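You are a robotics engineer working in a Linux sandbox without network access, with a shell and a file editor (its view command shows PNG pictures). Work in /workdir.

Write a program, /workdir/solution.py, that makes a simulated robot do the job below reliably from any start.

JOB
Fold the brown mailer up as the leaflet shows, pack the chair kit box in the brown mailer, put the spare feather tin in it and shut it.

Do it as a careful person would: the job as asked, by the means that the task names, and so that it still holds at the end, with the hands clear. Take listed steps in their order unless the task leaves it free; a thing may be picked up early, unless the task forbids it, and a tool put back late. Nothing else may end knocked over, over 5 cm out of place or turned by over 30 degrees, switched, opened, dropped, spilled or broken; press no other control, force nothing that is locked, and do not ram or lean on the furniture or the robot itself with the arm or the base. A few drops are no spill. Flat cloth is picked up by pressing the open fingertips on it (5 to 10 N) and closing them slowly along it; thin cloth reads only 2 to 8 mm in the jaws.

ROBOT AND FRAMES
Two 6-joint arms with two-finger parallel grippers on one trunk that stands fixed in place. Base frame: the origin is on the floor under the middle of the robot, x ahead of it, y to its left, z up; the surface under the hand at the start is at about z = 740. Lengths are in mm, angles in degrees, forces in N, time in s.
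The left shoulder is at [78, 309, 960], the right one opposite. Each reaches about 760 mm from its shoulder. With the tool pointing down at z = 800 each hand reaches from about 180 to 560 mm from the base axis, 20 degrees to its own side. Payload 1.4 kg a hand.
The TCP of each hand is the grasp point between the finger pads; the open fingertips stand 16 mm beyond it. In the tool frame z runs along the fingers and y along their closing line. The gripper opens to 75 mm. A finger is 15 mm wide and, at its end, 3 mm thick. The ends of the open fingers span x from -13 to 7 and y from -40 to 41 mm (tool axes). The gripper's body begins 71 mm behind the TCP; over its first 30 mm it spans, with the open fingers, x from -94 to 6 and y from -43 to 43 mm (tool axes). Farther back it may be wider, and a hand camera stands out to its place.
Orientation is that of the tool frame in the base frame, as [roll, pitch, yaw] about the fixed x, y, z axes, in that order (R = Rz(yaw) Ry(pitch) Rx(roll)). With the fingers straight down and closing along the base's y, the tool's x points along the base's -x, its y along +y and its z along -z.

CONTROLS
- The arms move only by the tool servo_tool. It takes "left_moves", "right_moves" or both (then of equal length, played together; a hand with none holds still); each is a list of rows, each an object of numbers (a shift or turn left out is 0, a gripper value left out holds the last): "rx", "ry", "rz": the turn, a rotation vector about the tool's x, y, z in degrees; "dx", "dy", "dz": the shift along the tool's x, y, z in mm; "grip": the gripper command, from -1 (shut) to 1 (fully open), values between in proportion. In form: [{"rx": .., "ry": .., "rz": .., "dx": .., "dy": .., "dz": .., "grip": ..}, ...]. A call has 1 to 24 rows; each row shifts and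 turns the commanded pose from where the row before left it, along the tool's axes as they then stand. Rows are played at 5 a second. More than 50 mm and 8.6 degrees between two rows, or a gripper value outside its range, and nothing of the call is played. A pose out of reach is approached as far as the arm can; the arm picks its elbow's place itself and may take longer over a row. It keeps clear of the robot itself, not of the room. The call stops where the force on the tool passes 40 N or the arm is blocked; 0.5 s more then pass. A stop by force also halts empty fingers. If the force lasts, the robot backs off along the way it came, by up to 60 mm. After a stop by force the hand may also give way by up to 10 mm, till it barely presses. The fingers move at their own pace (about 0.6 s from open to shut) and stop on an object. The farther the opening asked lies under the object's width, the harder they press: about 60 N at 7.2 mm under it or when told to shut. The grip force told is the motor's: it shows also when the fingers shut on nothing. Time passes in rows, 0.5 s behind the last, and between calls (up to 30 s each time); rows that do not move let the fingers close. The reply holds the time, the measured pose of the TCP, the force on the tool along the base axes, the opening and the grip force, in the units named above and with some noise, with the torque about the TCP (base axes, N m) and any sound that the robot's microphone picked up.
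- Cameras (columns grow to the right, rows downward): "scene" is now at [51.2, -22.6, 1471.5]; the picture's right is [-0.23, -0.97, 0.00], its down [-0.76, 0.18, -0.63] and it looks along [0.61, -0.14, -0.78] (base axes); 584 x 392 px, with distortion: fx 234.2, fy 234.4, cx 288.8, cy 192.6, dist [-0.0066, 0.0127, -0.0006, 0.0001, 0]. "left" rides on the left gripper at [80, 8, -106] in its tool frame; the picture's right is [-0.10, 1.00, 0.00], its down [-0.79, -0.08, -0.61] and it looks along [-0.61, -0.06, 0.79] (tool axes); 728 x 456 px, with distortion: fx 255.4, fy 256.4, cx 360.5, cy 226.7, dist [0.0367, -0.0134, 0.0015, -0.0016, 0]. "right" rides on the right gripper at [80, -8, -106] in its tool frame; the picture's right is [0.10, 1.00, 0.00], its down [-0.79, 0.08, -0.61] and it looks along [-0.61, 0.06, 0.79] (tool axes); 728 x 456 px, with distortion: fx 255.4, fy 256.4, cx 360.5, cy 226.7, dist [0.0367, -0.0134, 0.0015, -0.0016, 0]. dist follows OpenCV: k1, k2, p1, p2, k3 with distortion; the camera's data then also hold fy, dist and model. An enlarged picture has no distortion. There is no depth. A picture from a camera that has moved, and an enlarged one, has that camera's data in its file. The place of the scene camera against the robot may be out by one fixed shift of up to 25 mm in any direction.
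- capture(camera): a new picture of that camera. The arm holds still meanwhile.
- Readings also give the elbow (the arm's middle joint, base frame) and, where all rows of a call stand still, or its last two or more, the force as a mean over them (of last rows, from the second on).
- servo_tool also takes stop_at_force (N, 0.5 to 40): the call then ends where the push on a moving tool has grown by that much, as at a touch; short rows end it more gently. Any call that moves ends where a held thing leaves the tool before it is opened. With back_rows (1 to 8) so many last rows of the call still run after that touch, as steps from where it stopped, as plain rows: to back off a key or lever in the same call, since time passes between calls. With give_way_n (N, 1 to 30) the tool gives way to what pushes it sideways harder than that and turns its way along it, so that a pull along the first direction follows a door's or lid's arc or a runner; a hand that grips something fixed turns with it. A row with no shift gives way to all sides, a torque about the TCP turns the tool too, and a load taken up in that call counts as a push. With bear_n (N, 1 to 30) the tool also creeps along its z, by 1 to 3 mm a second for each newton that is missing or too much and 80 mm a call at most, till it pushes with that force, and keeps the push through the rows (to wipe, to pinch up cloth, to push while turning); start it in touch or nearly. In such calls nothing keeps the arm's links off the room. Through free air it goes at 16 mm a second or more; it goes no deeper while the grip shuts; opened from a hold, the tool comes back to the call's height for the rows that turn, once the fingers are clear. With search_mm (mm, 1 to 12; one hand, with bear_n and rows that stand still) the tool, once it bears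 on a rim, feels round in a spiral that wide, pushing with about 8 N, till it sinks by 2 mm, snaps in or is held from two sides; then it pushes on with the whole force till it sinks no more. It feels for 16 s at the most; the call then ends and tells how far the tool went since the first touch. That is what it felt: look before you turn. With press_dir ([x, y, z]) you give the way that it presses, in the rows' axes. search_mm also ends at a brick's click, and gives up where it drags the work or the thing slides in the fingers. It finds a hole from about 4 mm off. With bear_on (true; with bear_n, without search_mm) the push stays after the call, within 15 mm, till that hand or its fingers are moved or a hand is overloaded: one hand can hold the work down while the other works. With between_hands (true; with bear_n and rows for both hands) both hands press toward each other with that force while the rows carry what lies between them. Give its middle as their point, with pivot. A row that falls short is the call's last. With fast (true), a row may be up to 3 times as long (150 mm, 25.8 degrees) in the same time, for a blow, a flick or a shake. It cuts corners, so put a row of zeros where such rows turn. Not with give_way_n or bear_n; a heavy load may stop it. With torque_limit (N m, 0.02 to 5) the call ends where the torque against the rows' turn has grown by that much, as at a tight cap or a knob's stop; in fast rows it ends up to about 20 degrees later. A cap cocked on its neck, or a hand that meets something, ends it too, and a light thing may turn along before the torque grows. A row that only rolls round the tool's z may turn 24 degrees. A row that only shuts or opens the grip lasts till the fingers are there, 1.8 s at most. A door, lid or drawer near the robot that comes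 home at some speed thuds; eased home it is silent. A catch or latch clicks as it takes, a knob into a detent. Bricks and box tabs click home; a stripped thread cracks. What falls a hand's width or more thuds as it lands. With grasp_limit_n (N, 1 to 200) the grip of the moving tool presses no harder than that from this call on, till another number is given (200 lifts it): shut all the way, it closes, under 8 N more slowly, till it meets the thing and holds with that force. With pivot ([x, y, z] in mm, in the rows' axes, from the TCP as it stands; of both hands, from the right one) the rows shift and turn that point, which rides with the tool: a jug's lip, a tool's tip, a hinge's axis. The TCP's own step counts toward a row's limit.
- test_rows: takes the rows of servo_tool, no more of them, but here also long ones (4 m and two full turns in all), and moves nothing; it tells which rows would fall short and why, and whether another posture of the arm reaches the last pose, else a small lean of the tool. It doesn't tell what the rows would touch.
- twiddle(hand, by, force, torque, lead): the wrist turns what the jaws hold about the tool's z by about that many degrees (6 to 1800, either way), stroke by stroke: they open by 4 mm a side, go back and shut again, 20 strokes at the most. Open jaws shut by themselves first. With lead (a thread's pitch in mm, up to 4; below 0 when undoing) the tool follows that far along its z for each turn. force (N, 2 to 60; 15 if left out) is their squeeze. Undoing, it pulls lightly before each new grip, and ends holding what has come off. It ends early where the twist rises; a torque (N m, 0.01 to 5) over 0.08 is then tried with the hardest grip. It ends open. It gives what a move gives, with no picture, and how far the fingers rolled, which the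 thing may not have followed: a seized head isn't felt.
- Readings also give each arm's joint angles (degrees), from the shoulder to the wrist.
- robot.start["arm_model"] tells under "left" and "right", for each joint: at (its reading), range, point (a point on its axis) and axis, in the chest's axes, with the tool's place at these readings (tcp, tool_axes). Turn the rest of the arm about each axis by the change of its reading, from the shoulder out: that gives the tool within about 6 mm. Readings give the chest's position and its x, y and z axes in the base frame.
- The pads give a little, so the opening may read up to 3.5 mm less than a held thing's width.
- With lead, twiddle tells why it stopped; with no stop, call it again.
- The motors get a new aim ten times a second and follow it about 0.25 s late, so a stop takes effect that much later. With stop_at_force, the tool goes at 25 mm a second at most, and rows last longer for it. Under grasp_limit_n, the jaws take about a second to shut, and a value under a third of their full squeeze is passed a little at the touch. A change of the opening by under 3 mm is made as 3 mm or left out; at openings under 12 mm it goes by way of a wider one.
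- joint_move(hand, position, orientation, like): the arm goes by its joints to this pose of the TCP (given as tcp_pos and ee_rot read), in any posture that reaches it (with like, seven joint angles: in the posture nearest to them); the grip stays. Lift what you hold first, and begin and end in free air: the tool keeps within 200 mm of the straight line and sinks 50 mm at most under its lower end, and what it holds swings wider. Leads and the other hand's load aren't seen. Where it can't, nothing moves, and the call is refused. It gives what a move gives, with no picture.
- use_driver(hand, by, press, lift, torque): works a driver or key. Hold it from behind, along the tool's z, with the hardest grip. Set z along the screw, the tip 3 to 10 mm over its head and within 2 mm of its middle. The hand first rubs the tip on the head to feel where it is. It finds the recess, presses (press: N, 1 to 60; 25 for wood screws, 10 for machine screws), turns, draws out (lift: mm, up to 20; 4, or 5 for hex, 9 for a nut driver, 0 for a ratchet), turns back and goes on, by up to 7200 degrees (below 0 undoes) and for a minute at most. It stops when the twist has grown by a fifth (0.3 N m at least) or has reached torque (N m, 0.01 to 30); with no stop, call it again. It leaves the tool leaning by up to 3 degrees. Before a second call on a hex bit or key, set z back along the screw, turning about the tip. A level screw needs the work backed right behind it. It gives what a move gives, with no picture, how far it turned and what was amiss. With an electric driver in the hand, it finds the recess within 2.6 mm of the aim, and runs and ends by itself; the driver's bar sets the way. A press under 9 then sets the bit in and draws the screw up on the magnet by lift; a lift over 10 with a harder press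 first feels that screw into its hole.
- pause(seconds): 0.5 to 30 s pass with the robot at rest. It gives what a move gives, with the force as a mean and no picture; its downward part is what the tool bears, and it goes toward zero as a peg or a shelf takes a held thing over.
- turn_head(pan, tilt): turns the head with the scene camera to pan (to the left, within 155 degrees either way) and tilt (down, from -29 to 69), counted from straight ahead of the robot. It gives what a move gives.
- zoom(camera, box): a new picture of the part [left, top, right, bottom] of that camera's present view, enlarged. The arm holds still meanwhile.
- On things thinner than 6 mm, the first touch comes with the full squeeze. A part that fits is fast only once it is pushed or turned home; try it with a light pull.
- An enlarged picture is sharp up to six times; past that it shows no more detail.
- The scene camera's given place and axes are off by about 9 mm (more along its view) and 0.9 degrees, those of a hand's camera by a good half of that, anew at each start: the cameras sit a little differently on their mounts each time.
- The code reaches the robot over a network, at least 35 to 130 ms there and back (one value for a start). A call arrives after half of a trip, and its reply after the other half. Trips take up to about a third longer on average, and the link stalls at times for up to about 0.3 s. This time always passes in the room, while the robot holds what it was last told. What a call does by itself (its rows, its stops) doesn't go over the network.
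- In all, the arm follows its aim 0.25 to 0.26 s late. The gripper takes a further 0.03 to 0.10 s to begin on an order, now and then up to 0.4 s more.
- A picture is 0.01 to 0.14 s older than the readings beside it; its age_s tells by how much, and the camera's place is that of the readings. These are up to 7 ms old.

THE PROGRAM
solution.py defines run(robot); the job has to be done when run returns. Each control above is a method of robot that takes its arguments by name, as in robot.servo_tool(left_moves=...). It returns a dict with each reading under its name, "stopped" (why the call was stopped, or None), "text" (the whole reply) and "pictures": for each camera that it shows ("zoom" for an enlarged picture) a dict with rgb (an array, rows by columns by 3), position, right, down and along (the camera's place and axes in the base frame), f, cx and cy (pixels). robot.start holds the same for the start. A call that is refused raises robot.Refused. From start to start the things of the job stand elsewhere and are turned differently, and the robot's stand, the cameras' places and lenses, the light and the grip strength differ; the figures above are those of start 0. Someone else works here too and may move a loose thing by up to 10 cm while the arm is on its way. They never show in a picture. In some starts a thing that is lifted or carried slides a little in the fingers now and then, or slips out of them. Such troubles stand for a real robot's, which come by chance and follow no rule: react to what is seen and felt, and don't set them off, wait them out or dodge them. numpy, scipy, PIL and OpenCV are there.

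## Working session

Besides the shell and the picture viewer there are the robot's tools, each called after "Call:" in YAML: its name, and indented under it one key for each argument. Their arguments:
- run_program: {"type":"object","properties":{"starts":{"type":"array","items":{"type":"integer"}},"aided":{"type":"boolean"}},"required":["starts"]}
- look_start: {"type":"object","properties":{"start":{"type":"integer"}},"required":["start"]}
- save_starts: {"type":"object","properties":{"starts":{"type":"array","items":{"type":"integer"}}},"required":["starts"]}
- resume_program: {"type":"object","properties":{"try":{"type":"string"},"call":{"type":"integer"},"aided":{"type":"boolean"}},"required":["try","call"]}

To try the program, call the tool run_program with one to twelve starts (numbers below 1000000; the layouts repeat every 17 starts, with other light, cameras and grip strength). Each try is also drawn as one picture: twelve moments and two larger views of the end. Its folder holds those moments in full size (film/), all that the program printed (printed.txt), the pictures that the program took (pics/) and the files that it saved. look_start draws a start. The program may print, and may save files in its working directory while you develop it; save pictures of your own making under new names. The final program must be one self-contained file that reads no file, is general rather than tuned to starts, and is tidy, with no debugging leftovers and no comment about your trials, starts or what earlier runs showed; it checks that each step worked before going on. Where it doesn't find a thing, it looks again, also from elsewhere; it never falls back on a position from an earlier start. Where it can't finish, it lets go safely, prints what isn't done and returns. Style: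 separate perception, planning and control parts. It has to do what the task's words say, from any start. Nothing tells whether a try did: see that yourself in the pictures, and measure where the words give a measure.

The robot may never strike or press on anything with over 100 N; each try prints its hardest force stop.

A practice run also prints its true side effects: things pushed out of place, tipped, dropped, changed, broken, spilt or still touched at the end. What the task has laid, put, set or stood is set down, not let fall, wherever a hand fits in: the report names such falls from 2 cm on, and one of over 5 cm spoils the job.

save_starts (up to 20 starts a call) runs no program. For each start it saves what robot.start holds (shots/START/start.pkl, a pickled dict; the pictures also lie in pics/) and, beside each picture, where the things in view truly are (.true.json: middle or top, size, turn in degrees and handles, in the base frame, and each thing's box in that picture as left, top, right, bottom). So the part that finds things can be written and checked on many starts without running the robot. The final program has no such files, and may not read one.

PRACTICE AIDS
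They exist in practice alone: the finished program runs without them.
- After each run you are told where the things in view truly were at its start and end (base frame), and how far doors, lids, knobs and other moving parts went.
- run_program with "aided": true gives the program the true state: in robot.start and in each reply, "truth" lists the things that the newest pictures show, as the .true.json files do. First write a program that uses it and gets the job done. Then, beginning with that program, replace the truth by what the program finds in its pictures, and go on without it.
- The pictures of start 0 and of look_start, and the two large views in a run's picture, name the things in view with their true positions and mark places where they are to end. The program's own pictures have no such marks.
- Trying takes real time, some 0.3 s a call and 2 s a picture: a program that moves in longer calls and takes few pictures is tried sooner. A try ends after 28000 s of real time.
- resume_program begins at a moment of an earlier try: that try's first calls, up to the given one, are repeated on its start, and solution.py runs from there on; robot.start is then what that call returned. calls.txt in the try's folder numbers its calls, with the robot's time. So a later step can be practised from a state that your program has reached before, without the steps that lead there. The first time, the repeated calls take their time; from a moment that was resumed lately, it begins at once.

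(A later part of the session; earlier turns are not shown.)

```bash
cd /workdir; cat src/a_model.py src/b_see.py
```

```text
"""Folds a die-cut mailer, packs the kit box and the tin in it and shuts it.

The file has five parts: models, perception, planning, control and the job itself.
Lengths are in mm, angles in degrees and forces in N. A pose is a pair (point, rotation matrix).
The mailer's frame lies under the middle of its base: u (x) runs towards the lid, v (y) to the left.
"""
import re
from collections import Counter, namedtuple
from contextlib import suppress
from functools import partial
from itertools import product

import cv2
import numpy as np
from scipy import ndimage
from scipy.optimize import least_squares
from scipy.spatial import ConvexHull, cKDTree
from scipy.spatial.transform import Rotation

# ======================================================================================
# Models: geometry, the arms and the mailer
# ======================================================================================

X, Y, Z = np.eye(3)
WORLD = np.zeros(3), np.eye(3)
TABLE_Z = 740.0
SIDE = {'left': 1, 'right': -1}
OTHER = {'left': 'right', 'right': 'left'}


class Trouble(Exception):
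    """A step could not be done as planned."""


def vec(*a):
    return np.array(a, float)


def sind(a):
    return np.sin(np.radians(a))


def cosd(a):
    return np.cos(np.radians(a))


def norm(v):
    return np.linalg.norm(v, axis=-1)


def wrap(a, period=360):
    return (a + period / 2) % period - period / 2


def rot(axis, deg):
    """Rotation about a unit axis; deg may be an array."""
    K = np.array([[0, -axis[2], axis[1]], [axis[2], 0, -axis[0]], [-axis[1], axis[0], 0]], float)
    a = np.radians(deg)[..., None, None]
    return np.eye(3) + np.sin(a) * K + (1 - np.cos(a)) * (K @ K)


def from_rvec(v):
    return Rotation.from_rotvec(np.radians(v)).as_matrix()


def rvec(R):
    return np.degrees(Rotation.from_matrix(R).as_rotvec())


def turn(R, v):
    return (R @ np.asarray(v)[..., None])[..., 0]


def tr(R):
    return np.swapaxes(R, -1, -2)


def chain(a, b):
    return a[0] + turn(a[1], b[0]), a[1] @ b[1]


def inverse(a):
    return -turn(tr(a[1]), a[0]), tr(a[1])


def apply(pose, points):
    return points @ tr(pose[1]) + pose[0][..., None, :]


def on_table(spot):
    """The pose of a spot (x, y, yaw) on the table, or of an array of them."""
    spot = np.asarray(spot, float)
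    return spot * [1, 1, 0] + TABLE_Z * Z, rot(Z, spot[..., 2])


def apart(a, b):
    """How far spots are from each other, a degree counting as three millimetres."""
    return norm((a - b) * [1, 1, 3])


def mesh(*axes):
    return np.stack(np.meshgrid(*axes, indexing='ij'), -1).reshape(-1, len(axes)).astype(float)


def between(a, b, t):
    return a[0] + (b[0] - a[0]) * t, a[1] @ from_rvec(rvec(a[1].T @ b[1]) * t)


def steps_needed(a, b, step, degrees):
    return max(1, int(np.ceil(max(norm(b[0] - a[0]) / step, norm(rvec(a[1].T @ b[1])) / degrees))))


def box_gap(points, half):
    """Signed distance from a box about the origin."""
    d = np.abs(points) - half
    return norm(np.maximum(d, 0)) + np.minimum(d.max(-1), 0)


def tool(azimuth, tilt, roll=0):
    """Fingers pointing down and leaning by tilt towards the azimuth; at roll 0 the camera trails."""
    return rot(Z, azimuth) @ rot(Y, 180 - tilt) @ rot(Z, roll)


# ---------------------------------------------------------------- arms

TIP = vec(0.5, 0, 16)
JOINT_RANGE = np.array([[-148, 173], [-88, 118], [26, 168], [-88, 88], [2, 178], [-118, 118]], float)
JOINT_STIFFNESS = vec(85, 70, 75, 18, 19, 20)
FLANGE = vec(44, 0, 166.3)
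TOOL_AXES = np.array([[0, 0, 1], [0, 1, 0], [-1, 0, 0]], float)
UPPER_ARM, FOREARM = 264, np.hypot(245, 60)
Posture = namedtuple('Posture', 'p R joints axes')


def shoulder(hand):
    return vec(60, 300 * SIDE[hand], 960)


def forward(hand, q):
    """The tool's pose and the joints' places and axes; q may be an array of joint vectors."""
    s = SIDE[hand]
    R1 = rot(Z, -s * q[..., 0])
    R2, R3 = R1 @ rot(Y, q[..., 1]), R1 @ rot(Y, q[..., 1] + q[..., 2] - 90)
    R4 = R3 @ rot(Y, q[..., 3])
    R5 = R4 @ rot(Z, s * (q[..., 4] - 90))
    R = R5 @ rot(X, -s * q[..., 5]) @ TOOL_AXES
    p2 = shoulder(hand) + R1 @ [20, 0, 0]
    p3 = p2 + R2 @ [0, 0, UPPER_ARM]
    p4 = p3 + R3 @ [245, 0, 60]
    p5 = p4 + R4 @ [74, 0, 0]
    pitch = R1[..., 1]
    return Posture(p5 + R @ FLANGE, R, np.stack([p2 - R1 @ [20, 0, 0], p2, p3, p4, p5, p5], -2),
                   np.stack([-s * R1[..., 2], pitch, pitch, pitch, s * R4[..., 2], -s * R5[..., 0]], -2))


def solve(hand, pose):
    """Joint angles for a pose; beyond reach the arm is stretched, which JOINT_RANGE rules out."""
    s, (p, R) = SIDE[hand], pose
    w = p - R @ FLANGE - shoulder(hand)
    pan = np.degrees(np.arctan2(w[..., 1], w[..., 0]))
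    z = turn(rot(Z, -pan), R[..., 2])
    yaw = np.degrees(np.arcsin(np.clip(z[..., 1], -1, 1)))
    dip = np.degrees(np.arctan2(-z[..., 2], z[..., 0]))
    out, up = np.hypot(w[..., 0], w[..., 1]) - 20 - 74 * cosd(dip), w[..., 2] + 74 * sind(dip)
    d = np.hypot(out, up)
    inner = np.degrees(np.arccos(np.clip((UPPER_ARM ** 2 + FOREARM ** 2 - d * d) / (2 * UPPER_ARM * FOREARM), -1, 1)))
    lift = np.degrees(np.arccos(np.clip((UPPER_ARM ** 2 + d * d - FOREARM ** 2) / (2 * UPPER_ARM * d), -1, 1)))
    q2 = np.degrees(np.arctan2(out, up)) - lift
    q3 = 180 - inner + np.degrees(np.arctan2(60, 245))
    roll = tr(rot(Z, pan) @ rot(Y, dip) @ rot(Z, yaw)) @ R @ TOOL_AXES.T
    q6 = -s * np.degrees(np.arctan2(roll[..., 2, 1], roll[..., 1, 1]))
    return np.stack([-s * pan, q2, q3, wrap(dip - q2 - q3 + 90), 90 + s * yaw, q6], -1)


def joint_margin(q):
    return np.minimum(q - JOINT_RANGE[:, 0], JOINT_RANGE[:, 1] - q).min(-1)


def levers(posture, point):
    """How a point of the tool moves with each joint, in metres per radian."""
    return np.cross(posture.axes, point[..., None, :] - posture.joints) / 1000


def gravity_torque(posture):
    J, torque = posture.joints, 0
    links = [(1.47, (J[..., 1, :] + J[..., 2, :]) / 2), (0.98, (J[..., 2, :] + J[..., 3, :]) / 2),
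             (0.47, (J[..., 3, :] + J[..., 4, :]) / 2), (0.4, J[..., 4, :]), (0.7, posture.p + posture.R @ [-40, 0, -85])]
    for last, (mass, centre) in enumerate(links, 1):
        torque = torque - 9.81 * mass * levers(posture, centre)[..., 2] * (np.arange(6) <= last)
    return torque


def pressing(hand, q, contact, force):
    """The joint aim at which the soft arm, held at q, pushes with that force at the tool's point."""
    posture = forward(hand, q)
    return q + np.degrees(turn(levers(posture, posture.p + posture.R @ contact), force) / JOINT_STIFFNESS)


class Calibration:
    """Where a hand and its camera truly are at given joint readings."""
    # Joint offsets, sag per N m, play, the camera's mount (shift, turn) and the arm's base (shift, turn).
    USUAL = np.array([[0] * 6, [0, .06, .06, .4, .3, .05], [0] * 6, [0] * 6, [0] * 6], float)
    SPREAD = np.array([[1, 1, 1, 2.5, 2.5, 2.5], [.01, .05, .05, .3, .3, .3], [.01, .15, .15, .3, .3, .3],
                       [4, 4, 4, .5, .5, .5], [25, 25, 25, 1.2, 1.2, 1.2]], float)
    MIDDLE = vec(350, -100, TABLE_Z)

    def __init__(self, hand, values=USUAL):
        self.hand, self.values, self.fitted = hand, values, values is not self.USUAL
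        R = from_rvec(values[4, 3:])
        self.base = self.MIDDLE - R @ self.MIDDLE + values[4, :3], R

    def posture(self, q):
        g = gravity_torque(forward(self.hand, q))
        raw = forward(self.hand, q + self.values[0] + self.values[1] * g + self.values[2] * np.tanh(g / .05))
        return Posture(*chain(self.base, raw[:2]), apply(self.base, raw.joints), raw.axes @ self.base[1].T)

    def joints_for(self, pose):
        """The joint readings at which the tool truly is at this pose."""
        goal = solve(self.hand, chain(inverse(self.base), pose))
        q = goal - self.values[0]
        for _ in range(2):
            g = gravity_torque(forward(self.hand, q))
            q = goal - self.values[0] - self.values[1] * g - self.values[2] * np.tanh(g / .05)
        return q

    def camera(self, q, mount):
        """The hand camera's pose, given its nominal pose in the tool frame."""
        return chain(self.posture(q)[:2], (mount[0] + self.values[3, :3], from_rvec(self.values[3, 3:]) @ mount[1]))


def skin(corners, step):
    """Points spread over the convex hull of the corners."""
    corners, points = np.array(corners, float), []
    for a, b, c in corners[ConvexHull(corners).simplices]:
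        n = int(max(norm(b - a), norm(c - a), norm(c - b)) / step) + 1
        i, j = np.mgrid[:n + 1, :n + 1]
        points.append(a + np.outer(i[i + j <= n] / n, b - a) + np.outer(j[i + j <= n] / n, c - a))
    points = np.vstack([corners] + points)
    return np.vstack([corners, points[np.unique(np.round(points / step), axis=0, return_index=True)[1]]])


# Cross sections of a finger: z, the x of its back, its thickness.
FINGER_SECTIONS = [(16, -5, 2.5), (-11, -26, 7), (-32, -46, 15), (-43, -66, 19), (-49, -93, 22), (-65, -93, 25)]
FINGER_CORNERS = np.array([[(x, y, z) for x in (back, 6) for y in (0, thick)] for z, back, thick in FINGER_SECTIONS], float)
BODY_CORNERS = np.array([(x, y, z) for x in (-94, 6) for y in (-43, 43) for z in (-65, -101)], float)
SKINS = {True: (np.vstack([skin(FINGER_CORNERS[i:i + 2].reshape(-1, 3), step) for i, step in enumerate((6, 8, 12, 14, 14))]),
                skin(BODY_CORNERS, 14)),
         False: (FINGER_CORNERS[[0, 1, 2, 4]].reshape(-1, 3), skin(BODY_CORNERS, 45))}
LINK_RADII = np.r_[[9] * 5, 21, [35] * 3, [39] * 3, [36] * 3, [38] * 8]
ARM_BALLS = 17


def link_balls(hand, posture):
    """Centres of the balls that stand for the camera, the wrist and the forearm."""
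    def line(a, b, n):
        return np.moveaxis(np.linspace(a, b, n), 0, -2)
    elbow, wrist, hub = (posture.joints[..., i, :] for i in (2, 3, 4))
    pitch, motor, z = posture.axes[..., 3, :], posture.axes[..., 4, :] * SIDE[hand], posture.R[..., 2]
    camera = apply(posture, np.linspace([0, 0, -121], [86, 8 * SIDE[hand], -121], 6))
    return np.concatenate([camera, line(hub + 35 * motor, hub + 80 * motor, 3), line(wrist - 18 * pitch, wrist + 18 * pitch, 3),
                           line(hub - 10 * z, hub + 60 * z, 3), line(wrist, elbow, 8)], -2)


def arm_shape(hand, posture, width, fine=False):
    """Points and radii that cover the hand and the forearm."""
    finger, body = SKINS[fine]
    finger = finger + Y * width / 2
    points = apply(posture, np.vstack([finger, finger * [1, -1, 1], body]))
    return np.concatenate([points, link_balls(hand, posture)], -2), np.r_[np.zeros(points.shape[-2]), LINK_RADII]


def trunk_gap(hand, q, width):
    """How far a joint aim stays from the zone that the robot keeps free around its own body."""
    points, radii = arm_shape(hand, forward(hand, q), width)
    points, radii = points[..., :-8, :], np.maximum(radii[:-8] - 6, 0)
    plate = box_gap(points - [0, 0, 824], [162, 431, 32])
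    column = np.hypot(np.hypot(points[..., 0] - 35, np.abs(points[..., 1]) - 300),
                      np.maximum(np.abs(points[..., 2] - 921) - 71, 0)) - 80
    return (np.minimum(plate, column) - radii).min(-1) - 4


# ---------------------------------------------------------------- the mailer

CARD = 3.0
WALL = 65.0
Panel = namedtuple('Panel', 'outline parent hinge axis')


def mirrored(half):
    return half + [(u, -v) for u, v in half[::-1]]


def cut_panels():
    """The panels of the flat blank. Those of the two sides are named (part, +1) and (part, -1)."""
    def strip(u, v0, v1):
        return [(-u, v0), (u, v0), (u, v1), (-u, v1)]
    panels = {
        'base': Panel(strip(51.5, -103.3, 103.3), None, None, None),
        'front': Panel(mirrored([(-116.4, 100), (-51.5, 100)]), 'base', vec(-51.5, 0, 1.5), Y),
        'back': Panel(mirrored([(51.5, 100), (116.5, 100)]), 'base', vec(51.5, 0, 1.5), -Y),
        'lid': Panel(mirrored([(116.5, 92.3), (216.3, 92.3)]), 'back', vec(116.5, 0, 1.5), -Y),
        'tuck': Panel(mirrored([(216.3, 87.2), (251.8, 87.2), (260.8, 85.4), (268.5, 80.4), (273.5, 72.8), (275.3, 63.9)]),
                      'lid', vec(216.3, 0, 1.5), -Y)}
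    ear = [(54.9, 100), (114.5, 100), (113, 121.7), (98.3, 146.8), (59.1, 146.8), (54.9, 141)]
    inner = [(-48.5, 175.2), (48.5, 175.2), (45.7, 237.2), (10, 237.2), (8.2, 240.5), (-8.2, 240.5), (-10, 237.2), (-45.7, 237.2)]
    wing = [(120.4, 92.3), (120.4, 100), (124.7, 110.6), (130.4, 119.5), (137.6, 128.1), (147.8, 137.4), (161.7, 147.7),
            (190.1, 147.7), (209.4, 92.3)]
    for s in (1, -1):
        for name, outline, parent, hinge in (
                ('front ear', [(-u, v) for u, v in ear], 'front', 100), ('back ear', ear, 'back', 100),
                ('outer', strip(52.8, 103.3, 168.4), 'base', 103.3), ('top', strip(48.5, 168.4, 175.2), ('outer', s), 168.4),
                ('inner', inner, ('top', s), 175.2), ('wing', wing, 'lid', 92.3)):
            panels[name, s] = Panel([(u, s * v) for u, v in outline], parent, vec(0, s * hinge, 1.5), s * X)
    return panels


def outline_distances(outline):
    """Distance from a panel's outline on a 1 mm grid over the blank, zero inside."""
    outside = np.ones((600, 520), np.uint8)
    cv2.fillPoly(outside, [np.round((np.array(outline) + [180, 300]) * 16).astype(np.int32)], 0, shift=4)
    return ndimage.distance_transform_edt(outside).astype(np.float32)


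PANELS = cut_panels()
PANEL_DISTANCE = np.array([outline_distances(panel.outline) for panel in PANELS.values()])
HALF_OUTLINE = [(-105.7, 0), (-107.1, 5.4), (-111, 9.4), (-116.4, 10.9), (-116.4, 100), (-114.5, 100), (-113, 121.7),
                (-98.3, 146.8), (-59.1, 146.8), (-52.8, 146.8), (-52.8, 168.4), (-48.5, 168.4), (-45.7, 237.2), (-10, 237.2),
                (-8.2, 240.5), (8.2, 240.5), (10, 237.2), (45.7, 237.2), (48.5, 168.4), (52.8, 168.4), (52.8, 146.8),
                (59.1, 146.8), (98.3, 146.8), (113, 121.7), (114.5, 100)] \
    + PANELS['wing', 1].outline[1:] + [(216.3, 92.3)] + PANELS['tuck'].outline[:6]
BLANK_OUTLINE = np.array(mirrored(HALF_OUTLINE)[:-1])
KIT_SIZE, TIN_SIZE = vec(105, 46, 22), vec(45, 45, 19)


def locked_side(s):
    """The hinge angles that a finished side wall holds fast."""
    return {'front': 90, 'back': 90, ('front ear', s): 90, ('back ear', s): 90, ('outer', s): 90, ('top', s): 82, ('inner', s): 97}


def is_locked(angles, s):
    return angles.get(('outer', s), 0) > 82 and angles.get(('top', s), 0) + angles.get(('inner', s), 0) > 160


def springy(angles, reach):
    """The hinges that a touch may have moved, each with this reach."""
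    if angles.get('back', 0) < 3:
        return {'front': reach}
    open_sides = [s for s in (1, -1) if not is_locked(angles, s)]
    names = [('wing', 1), ('wing', -1), *product(('front ear', 'back ear'), open_sides)] + ['front', 'back'] * (len(open_sides) == 2)
    creased = angles.get('tuck', 0) > 10 or abs(angles.get('lid', 0)) > 8
    return {'back': 2.5, **dict.fromkeys(names, reach), **dict.fromkeys(('lid', 'tuck'), reach if creased else reach / 5)}
< truncated lines 352-517 >
... a fraction of a pixel."""
    offsets, k = np.arange(-reach - 4, reach + 4.01, 0.5), 6
    lines = pixels[:, None] + across[:, None] * offsets[:, None]
    red, light = sample(view.redness, lines), sample(view.light, lines)
    share = red / (light + 0.05)
    plausible = (share[:, :-2 * k] > 0.25) & (np.abs(share[:, 2 * k:]) < 0.18) & (light[:, 2 * k:] > 0.5 * light[:, :-2 * k])
    step = np.nan_to_num(plausible * (red[:, k - 2:-k - 2] - red[:, k + 2:2 - k]) / (light[:, :-2 * k] + 0.05))
    line, at = np.arange(len(pixels)), np.argmax(step * (1 - 0.5 * np.abs(offsets[k:-k]) / (reach + 1)), 1)
    profile = red[line[:, None], at[:, None] + np.arange(2 * k + 1)]
    covered = np.clip((profile - profile[:, -1:]) / (profile[:, :1] - profile[:, -1:] + 1e-6), 0, 1).sum(1)
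    found = offsets[at] + 0.5 * (covered - 0.5)
    return (step[line, at] > 0.08) & np.isfinite(found), np.nan_to_num(found)


def nudged(pose, change):
    return pose[0] + change[:3], from_rvec(change[3:]) @ pose[1]


def camera_from_blank(view, spot):
    """The camera's pose given the blank's spot, and the weights of its six values (mm and degrees)."""
    points, normals = apply(on_table(spot), BLANK_EDGE[0] + CARD * Z), BLANK_EDGE[1] @ rot(Z, spot[2]).T
    pose = view.pose
    for reach in (18, 10, 6, 4, 3):
        pixels = view.project(points, pose)
        along = view.project(points + np.cross(Z, normals), pose) - pixels
        across = np.c_[-along[:, 1], along[:, 0]] / (norm(along)[:, None] + 1e-9)
        good, found = card_edges(view, pixels, across, reach)
        if good.sum() < 50:
            raise Trouble('too little of the blank is in view')
        seen = pixels + across * found[:, None]

        def misfit(change):
            return np.r_[((view.project(points[good], nudged(pose, change)) - seen[good]) * across[good]).sum(1),
                         change * 0.005 * reach]
        fit = least_squares(misfit, np.zeros(6), loss='cauchy', f_scale=max(0.5, reach / 6))
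        pose = nudged(pose, fit.x)
    if np.median(np.abs(fit.fun)) > 0.5:
        raise Trouble('the outline does not fit the picture')
    covariance = np.linalg.inv(fit.jac.T @ fit.jac) * 0.8 ** 2 + np.diag([0.35] * 3 + [0.1] * 3) ** 2
    return pose, np.linalg.cholesky(np.linalg.inv(covariance)).T


Sighting = namedtuple('Sighting', 'q mount pose weights')


def fit_calibration(hand, sightings):
    """The calibration that explains where the hand's camera was seen to be, and the misfit of each sighting."""
    q, mount = np.array([s.q for s in sightings]), sightings[0].mount
    p, R = (np.array([s.pose[i] for s in sightings]) for i in (0, 1))
    weights = np.array([s.weights for s in sightings])

    def model(x):
        return Calibration(hand, Calibration.USUAL + x.reshape(5, 6) * Calibration.SPREAD)

    def misfit(x):
        seen = model(x).camera(q, mount)
        return np.r_[turn(weights, np.c_[seen[0] - p, rvec(seen[1] @ tr(R))]).ravel(), x]
    fit = least_squares(misfit, least_squares(misfit, np.zeros(30)).x, loss='soft_l1', f_scale=2)
    return model(fit.x), np.sqrt(np.mean(fit.fun[:-30].reshape(-1, 6) ** 2, 1))


# ---------------------------------------------------------------- the leaflet, the table and the goods

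TABLE_SIZE = vec(540, 1100)
LEAFLET_UP = vec(sind(30), 0, cosd(30))


def leaflet_pattern():
    """Points on and around the leaflet, from the middle of its foot, and whether they are light or dark."""
    def printed(ups, lefts):
        return [up * LEAFLET_UP + left * Y for up in ups for left in lefts]
    light = printed([7, 95, 181, 266], np.arange(-200, 201, 25)) + printed(np.arange(20, 290, 20), [-204, -65, 68, 202]) \
        + printed([285], np.arange(-200, -40, 20))
    dark = printed([45, 60, 130, 150, 218, 236], [-148, -134, -120, -14, 0, 14, 120, 134, 148]) \
        + printed([24, 70], np.arange(-190, -75, 14)) + printed([32, 46, 60], [-192, -78]) \
        + [vec(-8, left, 0) for left in np.arange(-200, 201, 20)]
    return np.array(light + dark), np.r_[np.full(len(light), 1 / len(light)), np.full(len(dark), -1 / len(dark))]


def spot_leaflet(view):
    points, weights = leaflet_pattern()
    layer, best = np.log(cv2.GaussianBlur(view.light, (0, 0), 0.8)), vec(520, 250, 0)
    for reach, step in (((200, 230, 16), (8, 8, 4)), ((10, 10, 4), (2, 2, 1))):
        spots = best + mesh(*(np.arange(-r, r + 1, s) for r, s in zip(reach, step)))
        values = view.read(layer, apply(on_table(spots), points))
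        fit = np.nan_to_num((values @ weights) / (values.std(1) + 0.05))
        best = spots[fit.argmax()]
    return best, fit.max()


def spot_table(view, blank, leaflet):
    """The table top's corner that is nearest and farthest to the right; the table stands square to the robot."""
    xs, ys = np.arange(0, 1000, 5.), np.arange(-1000, 800, 5.)
    points = grid(xs, ys, TABLE_Z)
    grey = np.nan_to_num(np.sign(np.minimum(0.2 - np.abs(view.read(view.brown, points)), view.read(view.light, points) - 0.4)))
    behind = apply(inverse(on_table(leaflet)), points)
    grey[(behind[..., 0] > 0) & (behind[..., 1] > -230) | (points[..., 0] < 210)] = 0
    grey[card_gap(stacked(panel_poses({})), apply(inverse(on_table(blank)), points.reshape(-1, 3))).reshape(grey.shape) < 10] = 0
    fit = cv2.matchTemplate(grey.astype(np.float32), np.ones((TABLE_SIZE // 5).astype(int), np.float32), cv2.TM_CCORR)
    i, j = np.unravel_index(fit.argmax(), fit.shape)
    return vec(xs[i], ys[j])


SIZES = {'kit': KIT_SIZE, 'tin': TIN_SIZE}
LABELS = {'kit': edge_samples(mirrored([(-49, 19.5), (49, 19.5)]), 11),
          'tin': edge_samples([(20.5 * cosd(a), 20.5 * sind(a)) for a in range(0, 360, 18)], 11)}


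def spot_good(view, name, area, floor=0.0, ignore=None):
    """The spot of the kit box or the tin within an area (two corners), by the cream label on its top, and how well it fits."""
    (points, normals), yaws = LABELS[name], np.arange(-90, 90, 5) if name == 'kit' else np.zeros(1)
    for cell, gap in ((2.5, 3.5), (0.5, 1.5)):
        n, best = int(62 / cell), (-np.inf, None)
        xs, ys = (np.arange(low - n * cell, high + n * cell, cell) for low, high in zip(*area))
        places = grid(xs, ys, TABLE_Z + floor + SIZES[name][2])
        plan = np.where(ignore(places) if ignore else False, np.nan, view.read(view.pale, places))
        windows = np.lib.stride_tricks.sliding_window_view(plan, (len(xs) - 2 * n, len(ys) - 2 * n))
        for yaw in yaws:
            inner, outer = (np.round((points + k * normals) @ rot(Z, yaw).T / cell).astype(int).T + n for k in (-gap, gap))
            contrast = np.nan_to_num(windows[inner[0], inner[1]] - windows[outer[0], outer[1]])
            fit = np.sort(np.tanh(contrast / 0.4), 0)[:len(points) * 2 // 3].mean(0)
            i, j = np.unravel_index(fit.argmax(), fit.shape)
            if fit[i, j] > best[0]:
                best = fit[i, j], vec(xs[n + i], ys[n + j], yaw)
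        fit, spot = best
        area, yaws = (spot[:2] - 5, spot[:2] + 5), spot[2] + (np.arange(-5, 6) if name == 'kit' else np.zeros(1))
    return spot, fit


# ---------------------------------------------------------------- the mailer while it is folded

def card_samples():
    """Points on the rim of both faces of every panel: panel, place, outward normal and the crease they lie on."""
    names, rows = list(PANELS), []
    for index, (name, panel) in enumerate(PANELS.items()):
        for point, normal in zip(*edge_samples(panel.outline, 8, 5)):
            crease = -1
            for other, part in PANELS.items():
                if part.parent and name in (other, part.parent) and abs((point - part.hinge) @ np.cross(part.axis, Z)) < 0.2:
                    crease = names.index(other)
            rows += [(index, point + depth * Z, normal, crease) for depth in (0, CARD)]
    return [np.array(column) for column in zip(*rows)]


CARD_SAMPLES = card_samples()
DIRECTIONS = 12


class Evidence:
    """What one picture says for or against a guess at the mailer's place and hinge angles."""

    def __init__(self, view, arms):
        self.view = view
        height, width = view.light.shape
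        clear = np.ones((height, width), np.float32)
        for points, radii in arms:
            depths = (points - view.pose[0]) @ view.pose[1][:, 2]
            for pixel, depth, radius in zip(view.project(points), depths, radii):
                if depth > 45:
                    cv2.circle(clear, (int(pixel[0]), int(pixel[1])), int((radius + 9) * view.picture['f'] / depth), 0, -1)
        self.clear = clear
        self.table = np.clip(1.5 - 3 * view.brown, 0, 1) * np.clip(view.light * 5 - 1.5, 0, 1)
        self.card = np.clip(3 * view.brown - 1, 0, 1)
        layers = cv2.GaussianBlur(np.dstack([np.log(view.light), 0.3 * view.brown]), (0, 0), 0.8)
        dy, dx = np.gradient(layers, axis=(0, 1))
        pixels, ridges = np.float32(np.mgrid[:height, :width][::-1].transpose(1, 2, 0)), []
        for angle in np.arange(DIRECTIONS) * 180 / DIRECTIONS:
            c, s = np.float32(cosd(angle)), np.float32(sind(angle))
            across, along = norm(dx * c + dy * s), norm(dy * c - dx * s)
            beside = [cv2.remap(across, pixels + np.float32([k * c, k * s]), None, cv2.INTER_LINEAR) for k in (-1, 1)]
            ridges.append((across >= np.maximum(*beside)) * (along < 0.5 * across) * across ** 2 / (across ** 2 + 0.025 ** 2))
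        self.ridges = {blur: np.array([np.minimum(cv2.GaussianBlur(r, (0, 0), blur) * 2.5 * blur, 1) for r in ridges])
                       for blur in (2.5, 1.1)}

    def rim(self, spot, angles):
        """The rim samples in the mailer's frame for a batch of guesses, and how each should look."""
        panel, local, outward, crease = CARD_SAMPLES
        count = max([np.size(a) for a in angles.values()] + [1])
        poses = panel_poses({name: np.broadcast_to(angles.get(name, 0), count) for name in PANELS})
        p = np.stack([np.broadcast_to(pose[0], (count, 3)) for pose in poses.values()], 1).astype(np.float32)
        R = np.stack([np.broadcast_to(pose[1], (count, 3, 3)) for pose in poses.values()], 1).astype(np.float32)
        eye = apply(inverse(on_table(spot)), self.view.pose[0][None])[0].astype(np.float32)
        points, out = p[:, panel] + turn(R[:, panel], np.float32(local)), turn(R[:, panel], np.float32(outward))
        face = R[..., 2][:, panel] * np.float32(np.sign(local[:, 2:] - CARD / 2))
        face_seen, cut_seen = ((eye - points) * face).sum(-1) > 0, ((eye - points) * out).sum(-1) > 0
        bend = np.stack([np.broadcast_to(np.abs(angles.get(name, 0)), count) for name in PANELS], 1)[:, crease]
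        weight = (face_seen | cut_seen) * np.where(crease < 0, 1, np.clip(bend / 40 - 0.4, 0, 1))
        own_eye = turn(tr(R), eye - p)[:, :, None]
        ray = (points[:, None] - p[:, :, None]) @ R - own_eye
        t = (CARD / 2 - own_eye[..., 2]) / (ray[..., 2] + 1e-6)
        miss = beside_outline(own_eye[..., :2] + t[..., None] * ray[..., :2])
        other = np.arange(len(PANELS))[:, None] != panel
        weight = weight * ~(other & (miss < 0.5) & (t > 0) & (t < 1)).any(1)
        backed = (other & (miss < 3.5) & (t > 0)).any(1) | (crease >= 0) & face_seen
        rim = face_seen != cut_seen
        return points, np.cross(face, out), np.where(face_seen[..., None], out, face), weight, rim, backed

    def support(self, place, samples, blur):
        """How well the picture bears out these samples with the mailer at that pose, and the most that it could."""
        points, tangent, away, weight, rim, backed = samples
        pixels, along, outward = (self.view.project(apply(place, points + d)) for d in (0, tangent, away))
        along = along - pixels
        length = norm(along) + 1e-6
        across = np.stack([-along[..., 1], along[..., 0]], -1) / length[..., None]
        across = across * np.sign(((outward - pixels) * across).sum(-1))[..., None]
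        direction = np.round(np.arctan2(across[..., 1], across[..., 0]) * DIRECTIONS / np.pi).astype(int) % DIRECTIONS
        ridges, height = self.ridges[blur], len(self.clear)
        edge = sample(ridges.reshape(-1, ridges.shape[2]), pixels + direction[..., None] * [0, height])
        inside, outside = (pixels + k * (blur + 1.4) * across for k in (-1, 1))
        table_out = sample(self.table, outside)
        score = np.where(rim, 1, 0.4) * (edge - 0.3) - sample(self.table, inside) \
            + np.where(rim & ~backed, table_out * sample(self.card, inside) - 0.6 * sample(self.card, outside), -0.5 * table_out * ~rim)
        weight = weight * sample(self.clear, pixels) * np.minimum(length / np.median(length), 1)
        return np.nansum(score * weight, -1), np.nansum((np.where(rim, 0.7, 0.28) + (rim & ~backed)) * weight, -1)


Track = namedtuple('Track', 'score fit spot angles')


def track_mailer(picture, spot, angles, loose, slack):
    """Refines the mailer's spot (within slack: mm, degrees) and the loose hinges (name: degrees either way)."""
    first_spot, first, angles = spot, dict(angles), dict(angles)

    def slide(reach, step, blur):
        spots = spot + mesh(*(np.arange(-np.ceil(r / s), np.ceil(r / s) + 1) * s for r, s in zip(reach, step)))
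        samples = picture.rim(spot, angles)
        keep = np.flatnonzero(samples[3][0] > 0)[::min(1 + len(spots) // 700, 6)]
        samples = [a[0, keep] for a in samples]
        score = np.concatenate([picture.support(on_table(part), samples, blur)[0] for part in np.array_split(spots, 1 + len(spots) // 500)])
        return spots[np.argmax(score - (((spots - first_spot) / [slack[0], slack[0], slack[1]]) ** 2).sum(1))]

    def swing(mix, offsets, blur):
        guesses = {name: angles.get(name, 0) + mix.get(name, 0) * offsets for name in PANELS}
        score = picture.support(on_table(spot), picture.rim(spot, guesses), blur)[0]
        best = np.argmax(score - 3 * sum(((guesses[name] - first.get(name, 0)) / loose[name]) ** 2 for name in mix))
        angles.update({name: guesses[name][best] for name in mix})

    mixes = [{name: 1} for name in PANELS if name in loose]
    mixes += [{parent: 1, child: ratio} for parent, child, ratio in (('back', 'lid', -1.4), ('back', 'lid', -1), ('lid', 'tuck', -1))
              if parent in loose and child in loose]
    coarse = max(3, slack[0] / 12)
    spot = slide((slack[0], slack[0], slack[1]), (coarse, coarse, coarse / 2), 2.5)
    for blur, share in ((2.5, 1), (2.5, 0.5), (1.1, 0), (1.1, 0)):
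        for mix in mixes:
            name = next(iter(mix))
            step = {'back': 0.4, 'lid': 0.5}.get(name, 1) * blur * len(mix)
            n = max(4, int(loose[name] * share / step))
            swing(mix, np.arange(-n, n + 1) * step, blur)
        spot = slide(vec(2, 2, 1) * (blur - 0.3), vec(1, 1, 0.4) * (blur - 0.3), blur)
    (score,), (most,) = picture.support(on_table(spot), picture.rim(spot, angles), 1.1)
    return Track(score, score / (most + 20), spot, angles)
```

```bash
cd /workdir; sed -n 350,408p src/a_model.py; echo -------; sed -n 1,112p src/b_see.py
```

```text
    creased = angles.get('tuck', 0) > 10 or abs(angles.get('lid', 0)) > 8
    return {'back': 2.5, **dict.fromkeys(names, reach), **dict.fromkeys(('lid', 'tuck'), reach if creased else reach / 5)}


def panel_poses(angles):
    """Where each panel is in the mailer's frame, given the hinge angles (0 if not given)."""
    poses = {'base': (np.zeros(3), np.eye(3))}
    for name, panel in PANELS.items():
        if panel.parent:
            R = rot(panel.axis, angles.get(name, 0))
            poses[name] = chain(poses[panel.parent], (panel.hinge - R @ panel.hinge, R))
    return poses


def on_panel(angles, name, u, v, depth=1.5):
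    """A point of the blank when folded (depth 0 is the outer face), and the way its inner face looks."""
    p, R = panel_poses(angles)[name]
    return p + R @ [u, v, depth], R[:, 2]


def stacked(poses):
    return np.array([p for p, R in poses.values()]), np.array([R for p, R in poses.values()])


def beside_outline(local):
    """For points given in each panel's own frame: how far they lie outside its outline."""
    rows = np.clip(local[..., 1] + 300.5, 0, 599).astype(int)
    columns = np.clip(local[..., 0] + 180.5, 0, 519).astype(int)
    return PANEL_DISTANCE[np.arange(len(PANELS))[:, None], rows, columns]


def card_gap(stack, points):
    """Distance of points in the mailer's frame from the nearest card."""
    local = (points - stack[0][:, None]) @ stack[1]
    return np.hypot(beside_outline(local), local[..., 2] - CARD / 2).min(0) - CARD / 2


def edge_samples(outline, step, shortest=0):
    """Points along an outline, and the outward normals there."""
    outline = np.array(outline, float)
    ahead = np.roll(outline, -1, 0)
    sense = np.sign(np.sum(outline[:, 0] * ahead[:, 1] - outline[:, 1] * ahead[:, 0]))
    points, normals = [], []
    for a, b in zip(outline, ahead):
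        length = norm(b - a)
        if length > shortest:
            n = max(1, int(length / step))
            points += [[*(a + (b - a) * (k + 0.5) / n), 0] for k in range(n)]
            normals += [vec(b[1] - a[1], a[0] - b[0], 0) * sense / length] * n
    return np.array(points), np.array(normals)



CARD_RIMS = {name: np.vstack([edge_samples(panel.outline, 30, 30)[0].reshape(-1, 3), np.pad(panel.outline, ((0, 0), (0, 1)))])
             for name, panel in PANELS.items()}


def card_points(angles):
    return np.vstack([apply(pose, CARD_RIMS[name]) for name, pose in panel_poses(angles).items()])
-------

# ======================================================================================
# Perception
# ======================================================================================

def camera_pose(picture):
    return np.array(picture['position'], float), Rotation.from_matrix(
        np.array([picture['right'], picture['down'], picture['along']], float).T).as_matrix()


class View:
    """A picture together with the pose of its camera in the world."""

    def __init__(self, picture, pose):
        self.picture, self.pose = picture, pose
        self.rgb = np.asarray(picture['rgb'], np.float32)[..., :3] + 4
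        self.pale = np.log(cv2.GaussianBlur(self.rgb[..., 2], (0, 0), 0.7))

    def project(self, points, pose=None):
        """Pixels of world points; those that the lens cannot show land far outside the picture."""
        p, R = pose or self.pose
        lens, local = self.picture, (points - p) @ R
        depth = np.maximum(local[..., 2], 1e-3)
        x, y = local[..., 0] / depth, local[..., 1] / depth
        k1, k2, p1, p2, k3 = lens.get('dist', [0] * 5)
        r2 = np.minimum(x * x + y * y, 3.3)
        scale = 1 + k1 * r2 + k2 * r2 ** 2 + k3 * r2 ** 3
        column = lens['cx'] + lens['f'] * (x * scale + 2 * p1 * x * y + p2 * (r2 + 2 * x * x))
        row = lens['cy'] + lens.get('fy', lens['f']) * (y * scale + 2 * p2 * x * y + p1 * (r2 + 2 * y * y))
        return np.clip(np.stack([column, row], -1), -5000, 5000)

    def shows(self, pixels, border=0):
        return ((pixels >= border) & (pixels <= np.array(self.rgb.shape[1::-1]) - 1 - border)).all(-1)

    def read(self, layer, points):
        return sample(layer, self.project(points))

    def balance(self, table_points):
        """Takes the table's colour for neutral grey and derives the layers that the searches use."""
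        colours = self.read(self.rgb, table_points).reshape(-1, 3)
        colours = colours[np.isfinite(colours[:, 0]) & (colours.mean(1) > 45)]
        if len(colours) < 20:
            raise Trouble('the picture shows too little of the table')
        warmth = np.log(colours[:, 0] / colours[:, 2])
        colours = colours[warmth < np.percentile(warmth, 15) + 0.12]
        rgb = self.rgb / np.median(colours[colours.mean(1) >= np.percentile(colours.mean(1), 40)], 0)
        soft = np.log(cv2.GaussianBlur(rgb, (0, 0), 0.7))
        self.light, self.redness = rgb.mean(2), rgb[..., 0] - rgb[..., 2]
        self.brown = (soft[..., 0] - soft[..., 2]) / 0.6
        return self


def sample(layer, pixels):
    """Bilinear lookup that gives NaN outside the picture."""
    flat = np.asarray(pixels, np.float32).reshape(-1, 2)
    padded = np.vstack([flat, np.zeros((-len(flat) % 256, 2), np.float32)]).reshape(-1, 256, 2)
    values = cv2.remap(layer, padded, None, cv2.INTER_LINEAR, borderValue=(np.nan,) * 4)
    return values.reshape((-1,) + layer.shape[2:])[:len(flat)].reshape(pixels.shape[:-1] + layer.shape[2:])


def grid(xs, ys, z):
    return np.stack(np.broadcast_arrays(np.asarray(xs, float)[:, None], np.asarray(ys, float)[None], z), -1)


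TABLE_MIDDLE = grid(np.arange(290, 620, 12), np.arange(-500, 400, 12), TABLE_Z)


def best_match(plan, xs, ys, pattern, yaws):
    """The spot (x, y, yaw) at which a pattern of (u, v) fits a plan view best, and its share of a full fit."""
    cell, best = xs[1] - xs[0], (None, -np.inf)
    weights, reach = pattern
    n = int(reach / cell)
    offsets = grid(np.arange(-n, n + 1) * cell, np.arange(-n, n + 1) * cell, 0)
    plan = np.pad(np.nan_to_num(plan).astype(np.float32), n)
    for yaw in yaws:
        template = weights(offsets @ rot(Z, yaw)).astype(np.float32)
        fit = cv2.matchTemplate(plan, template, cv2.TM_CCORR) / np.abs(template).sum()
        i, j = np.unravel_index(fit.argmax(), fit.shape)
        if fit[i, j] > best[1]:
            best = vec(xs[i], ys[j], yaw), fit[i, j]
    return best


# ---------------------------------------------------------------- the flat blank

def blank_pattern():
    outside = outline_distances(BLANK_OUTLINE)
    inside = ndimage.distance_transform_edt(outside == 0)
    bands = ((inside > 0) & (inside < 26)) * 1.0 - ((outside > 0) & (outside < 22))
    return (lambda p: ndimage.map_coordinates(bands, [p[..., 1] + 300, p[..., 0] + 180], order=1)), 310


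BLANK_PATTERN = blank_pattern()
BLANK_EDGE = edge_samples(BLANK_OUTLINE, 5, 9)


def spot_blank(view, near=None):
    """A rough spot of the flat blank: anywhere on the table, or near where it is expected."""
    xs, ys, yaws = np.arange(60, 860, 4.), np.arange(-760, 560, 4.), np.arange(-180, 180, 3)
    if near is not None:
        xs, ys = near[0] + np.arange(-400, 400, 4.), near[1] + np.arange(-400, 400, 4.)
        yaws = near[2] + np.arange(-12, 13, 2)
    points = grid(xs, ys, TABLE_Z + CARD)
    plan = (np.clip(view.read(view.brown, points), 0, 1) * 2 - 1) * (view.read(view.light, points) > 0.35)
    return best_match(plan, xs, ys, BLANK_PATTERN, yaws)


def card_edges(view, pixels, across, reach):
    """Searches across an expected outline for the step from card to table, to a fraction of a pixel."""
    offsets, k = np.arange(-reach - 4, reach + 4.01, 0.5), 6
    lines = pixels[:, None] + across[:, None] * offsets[:, None]
    red, light = sample(view.redness, lines), sample(view.light, lines)
```

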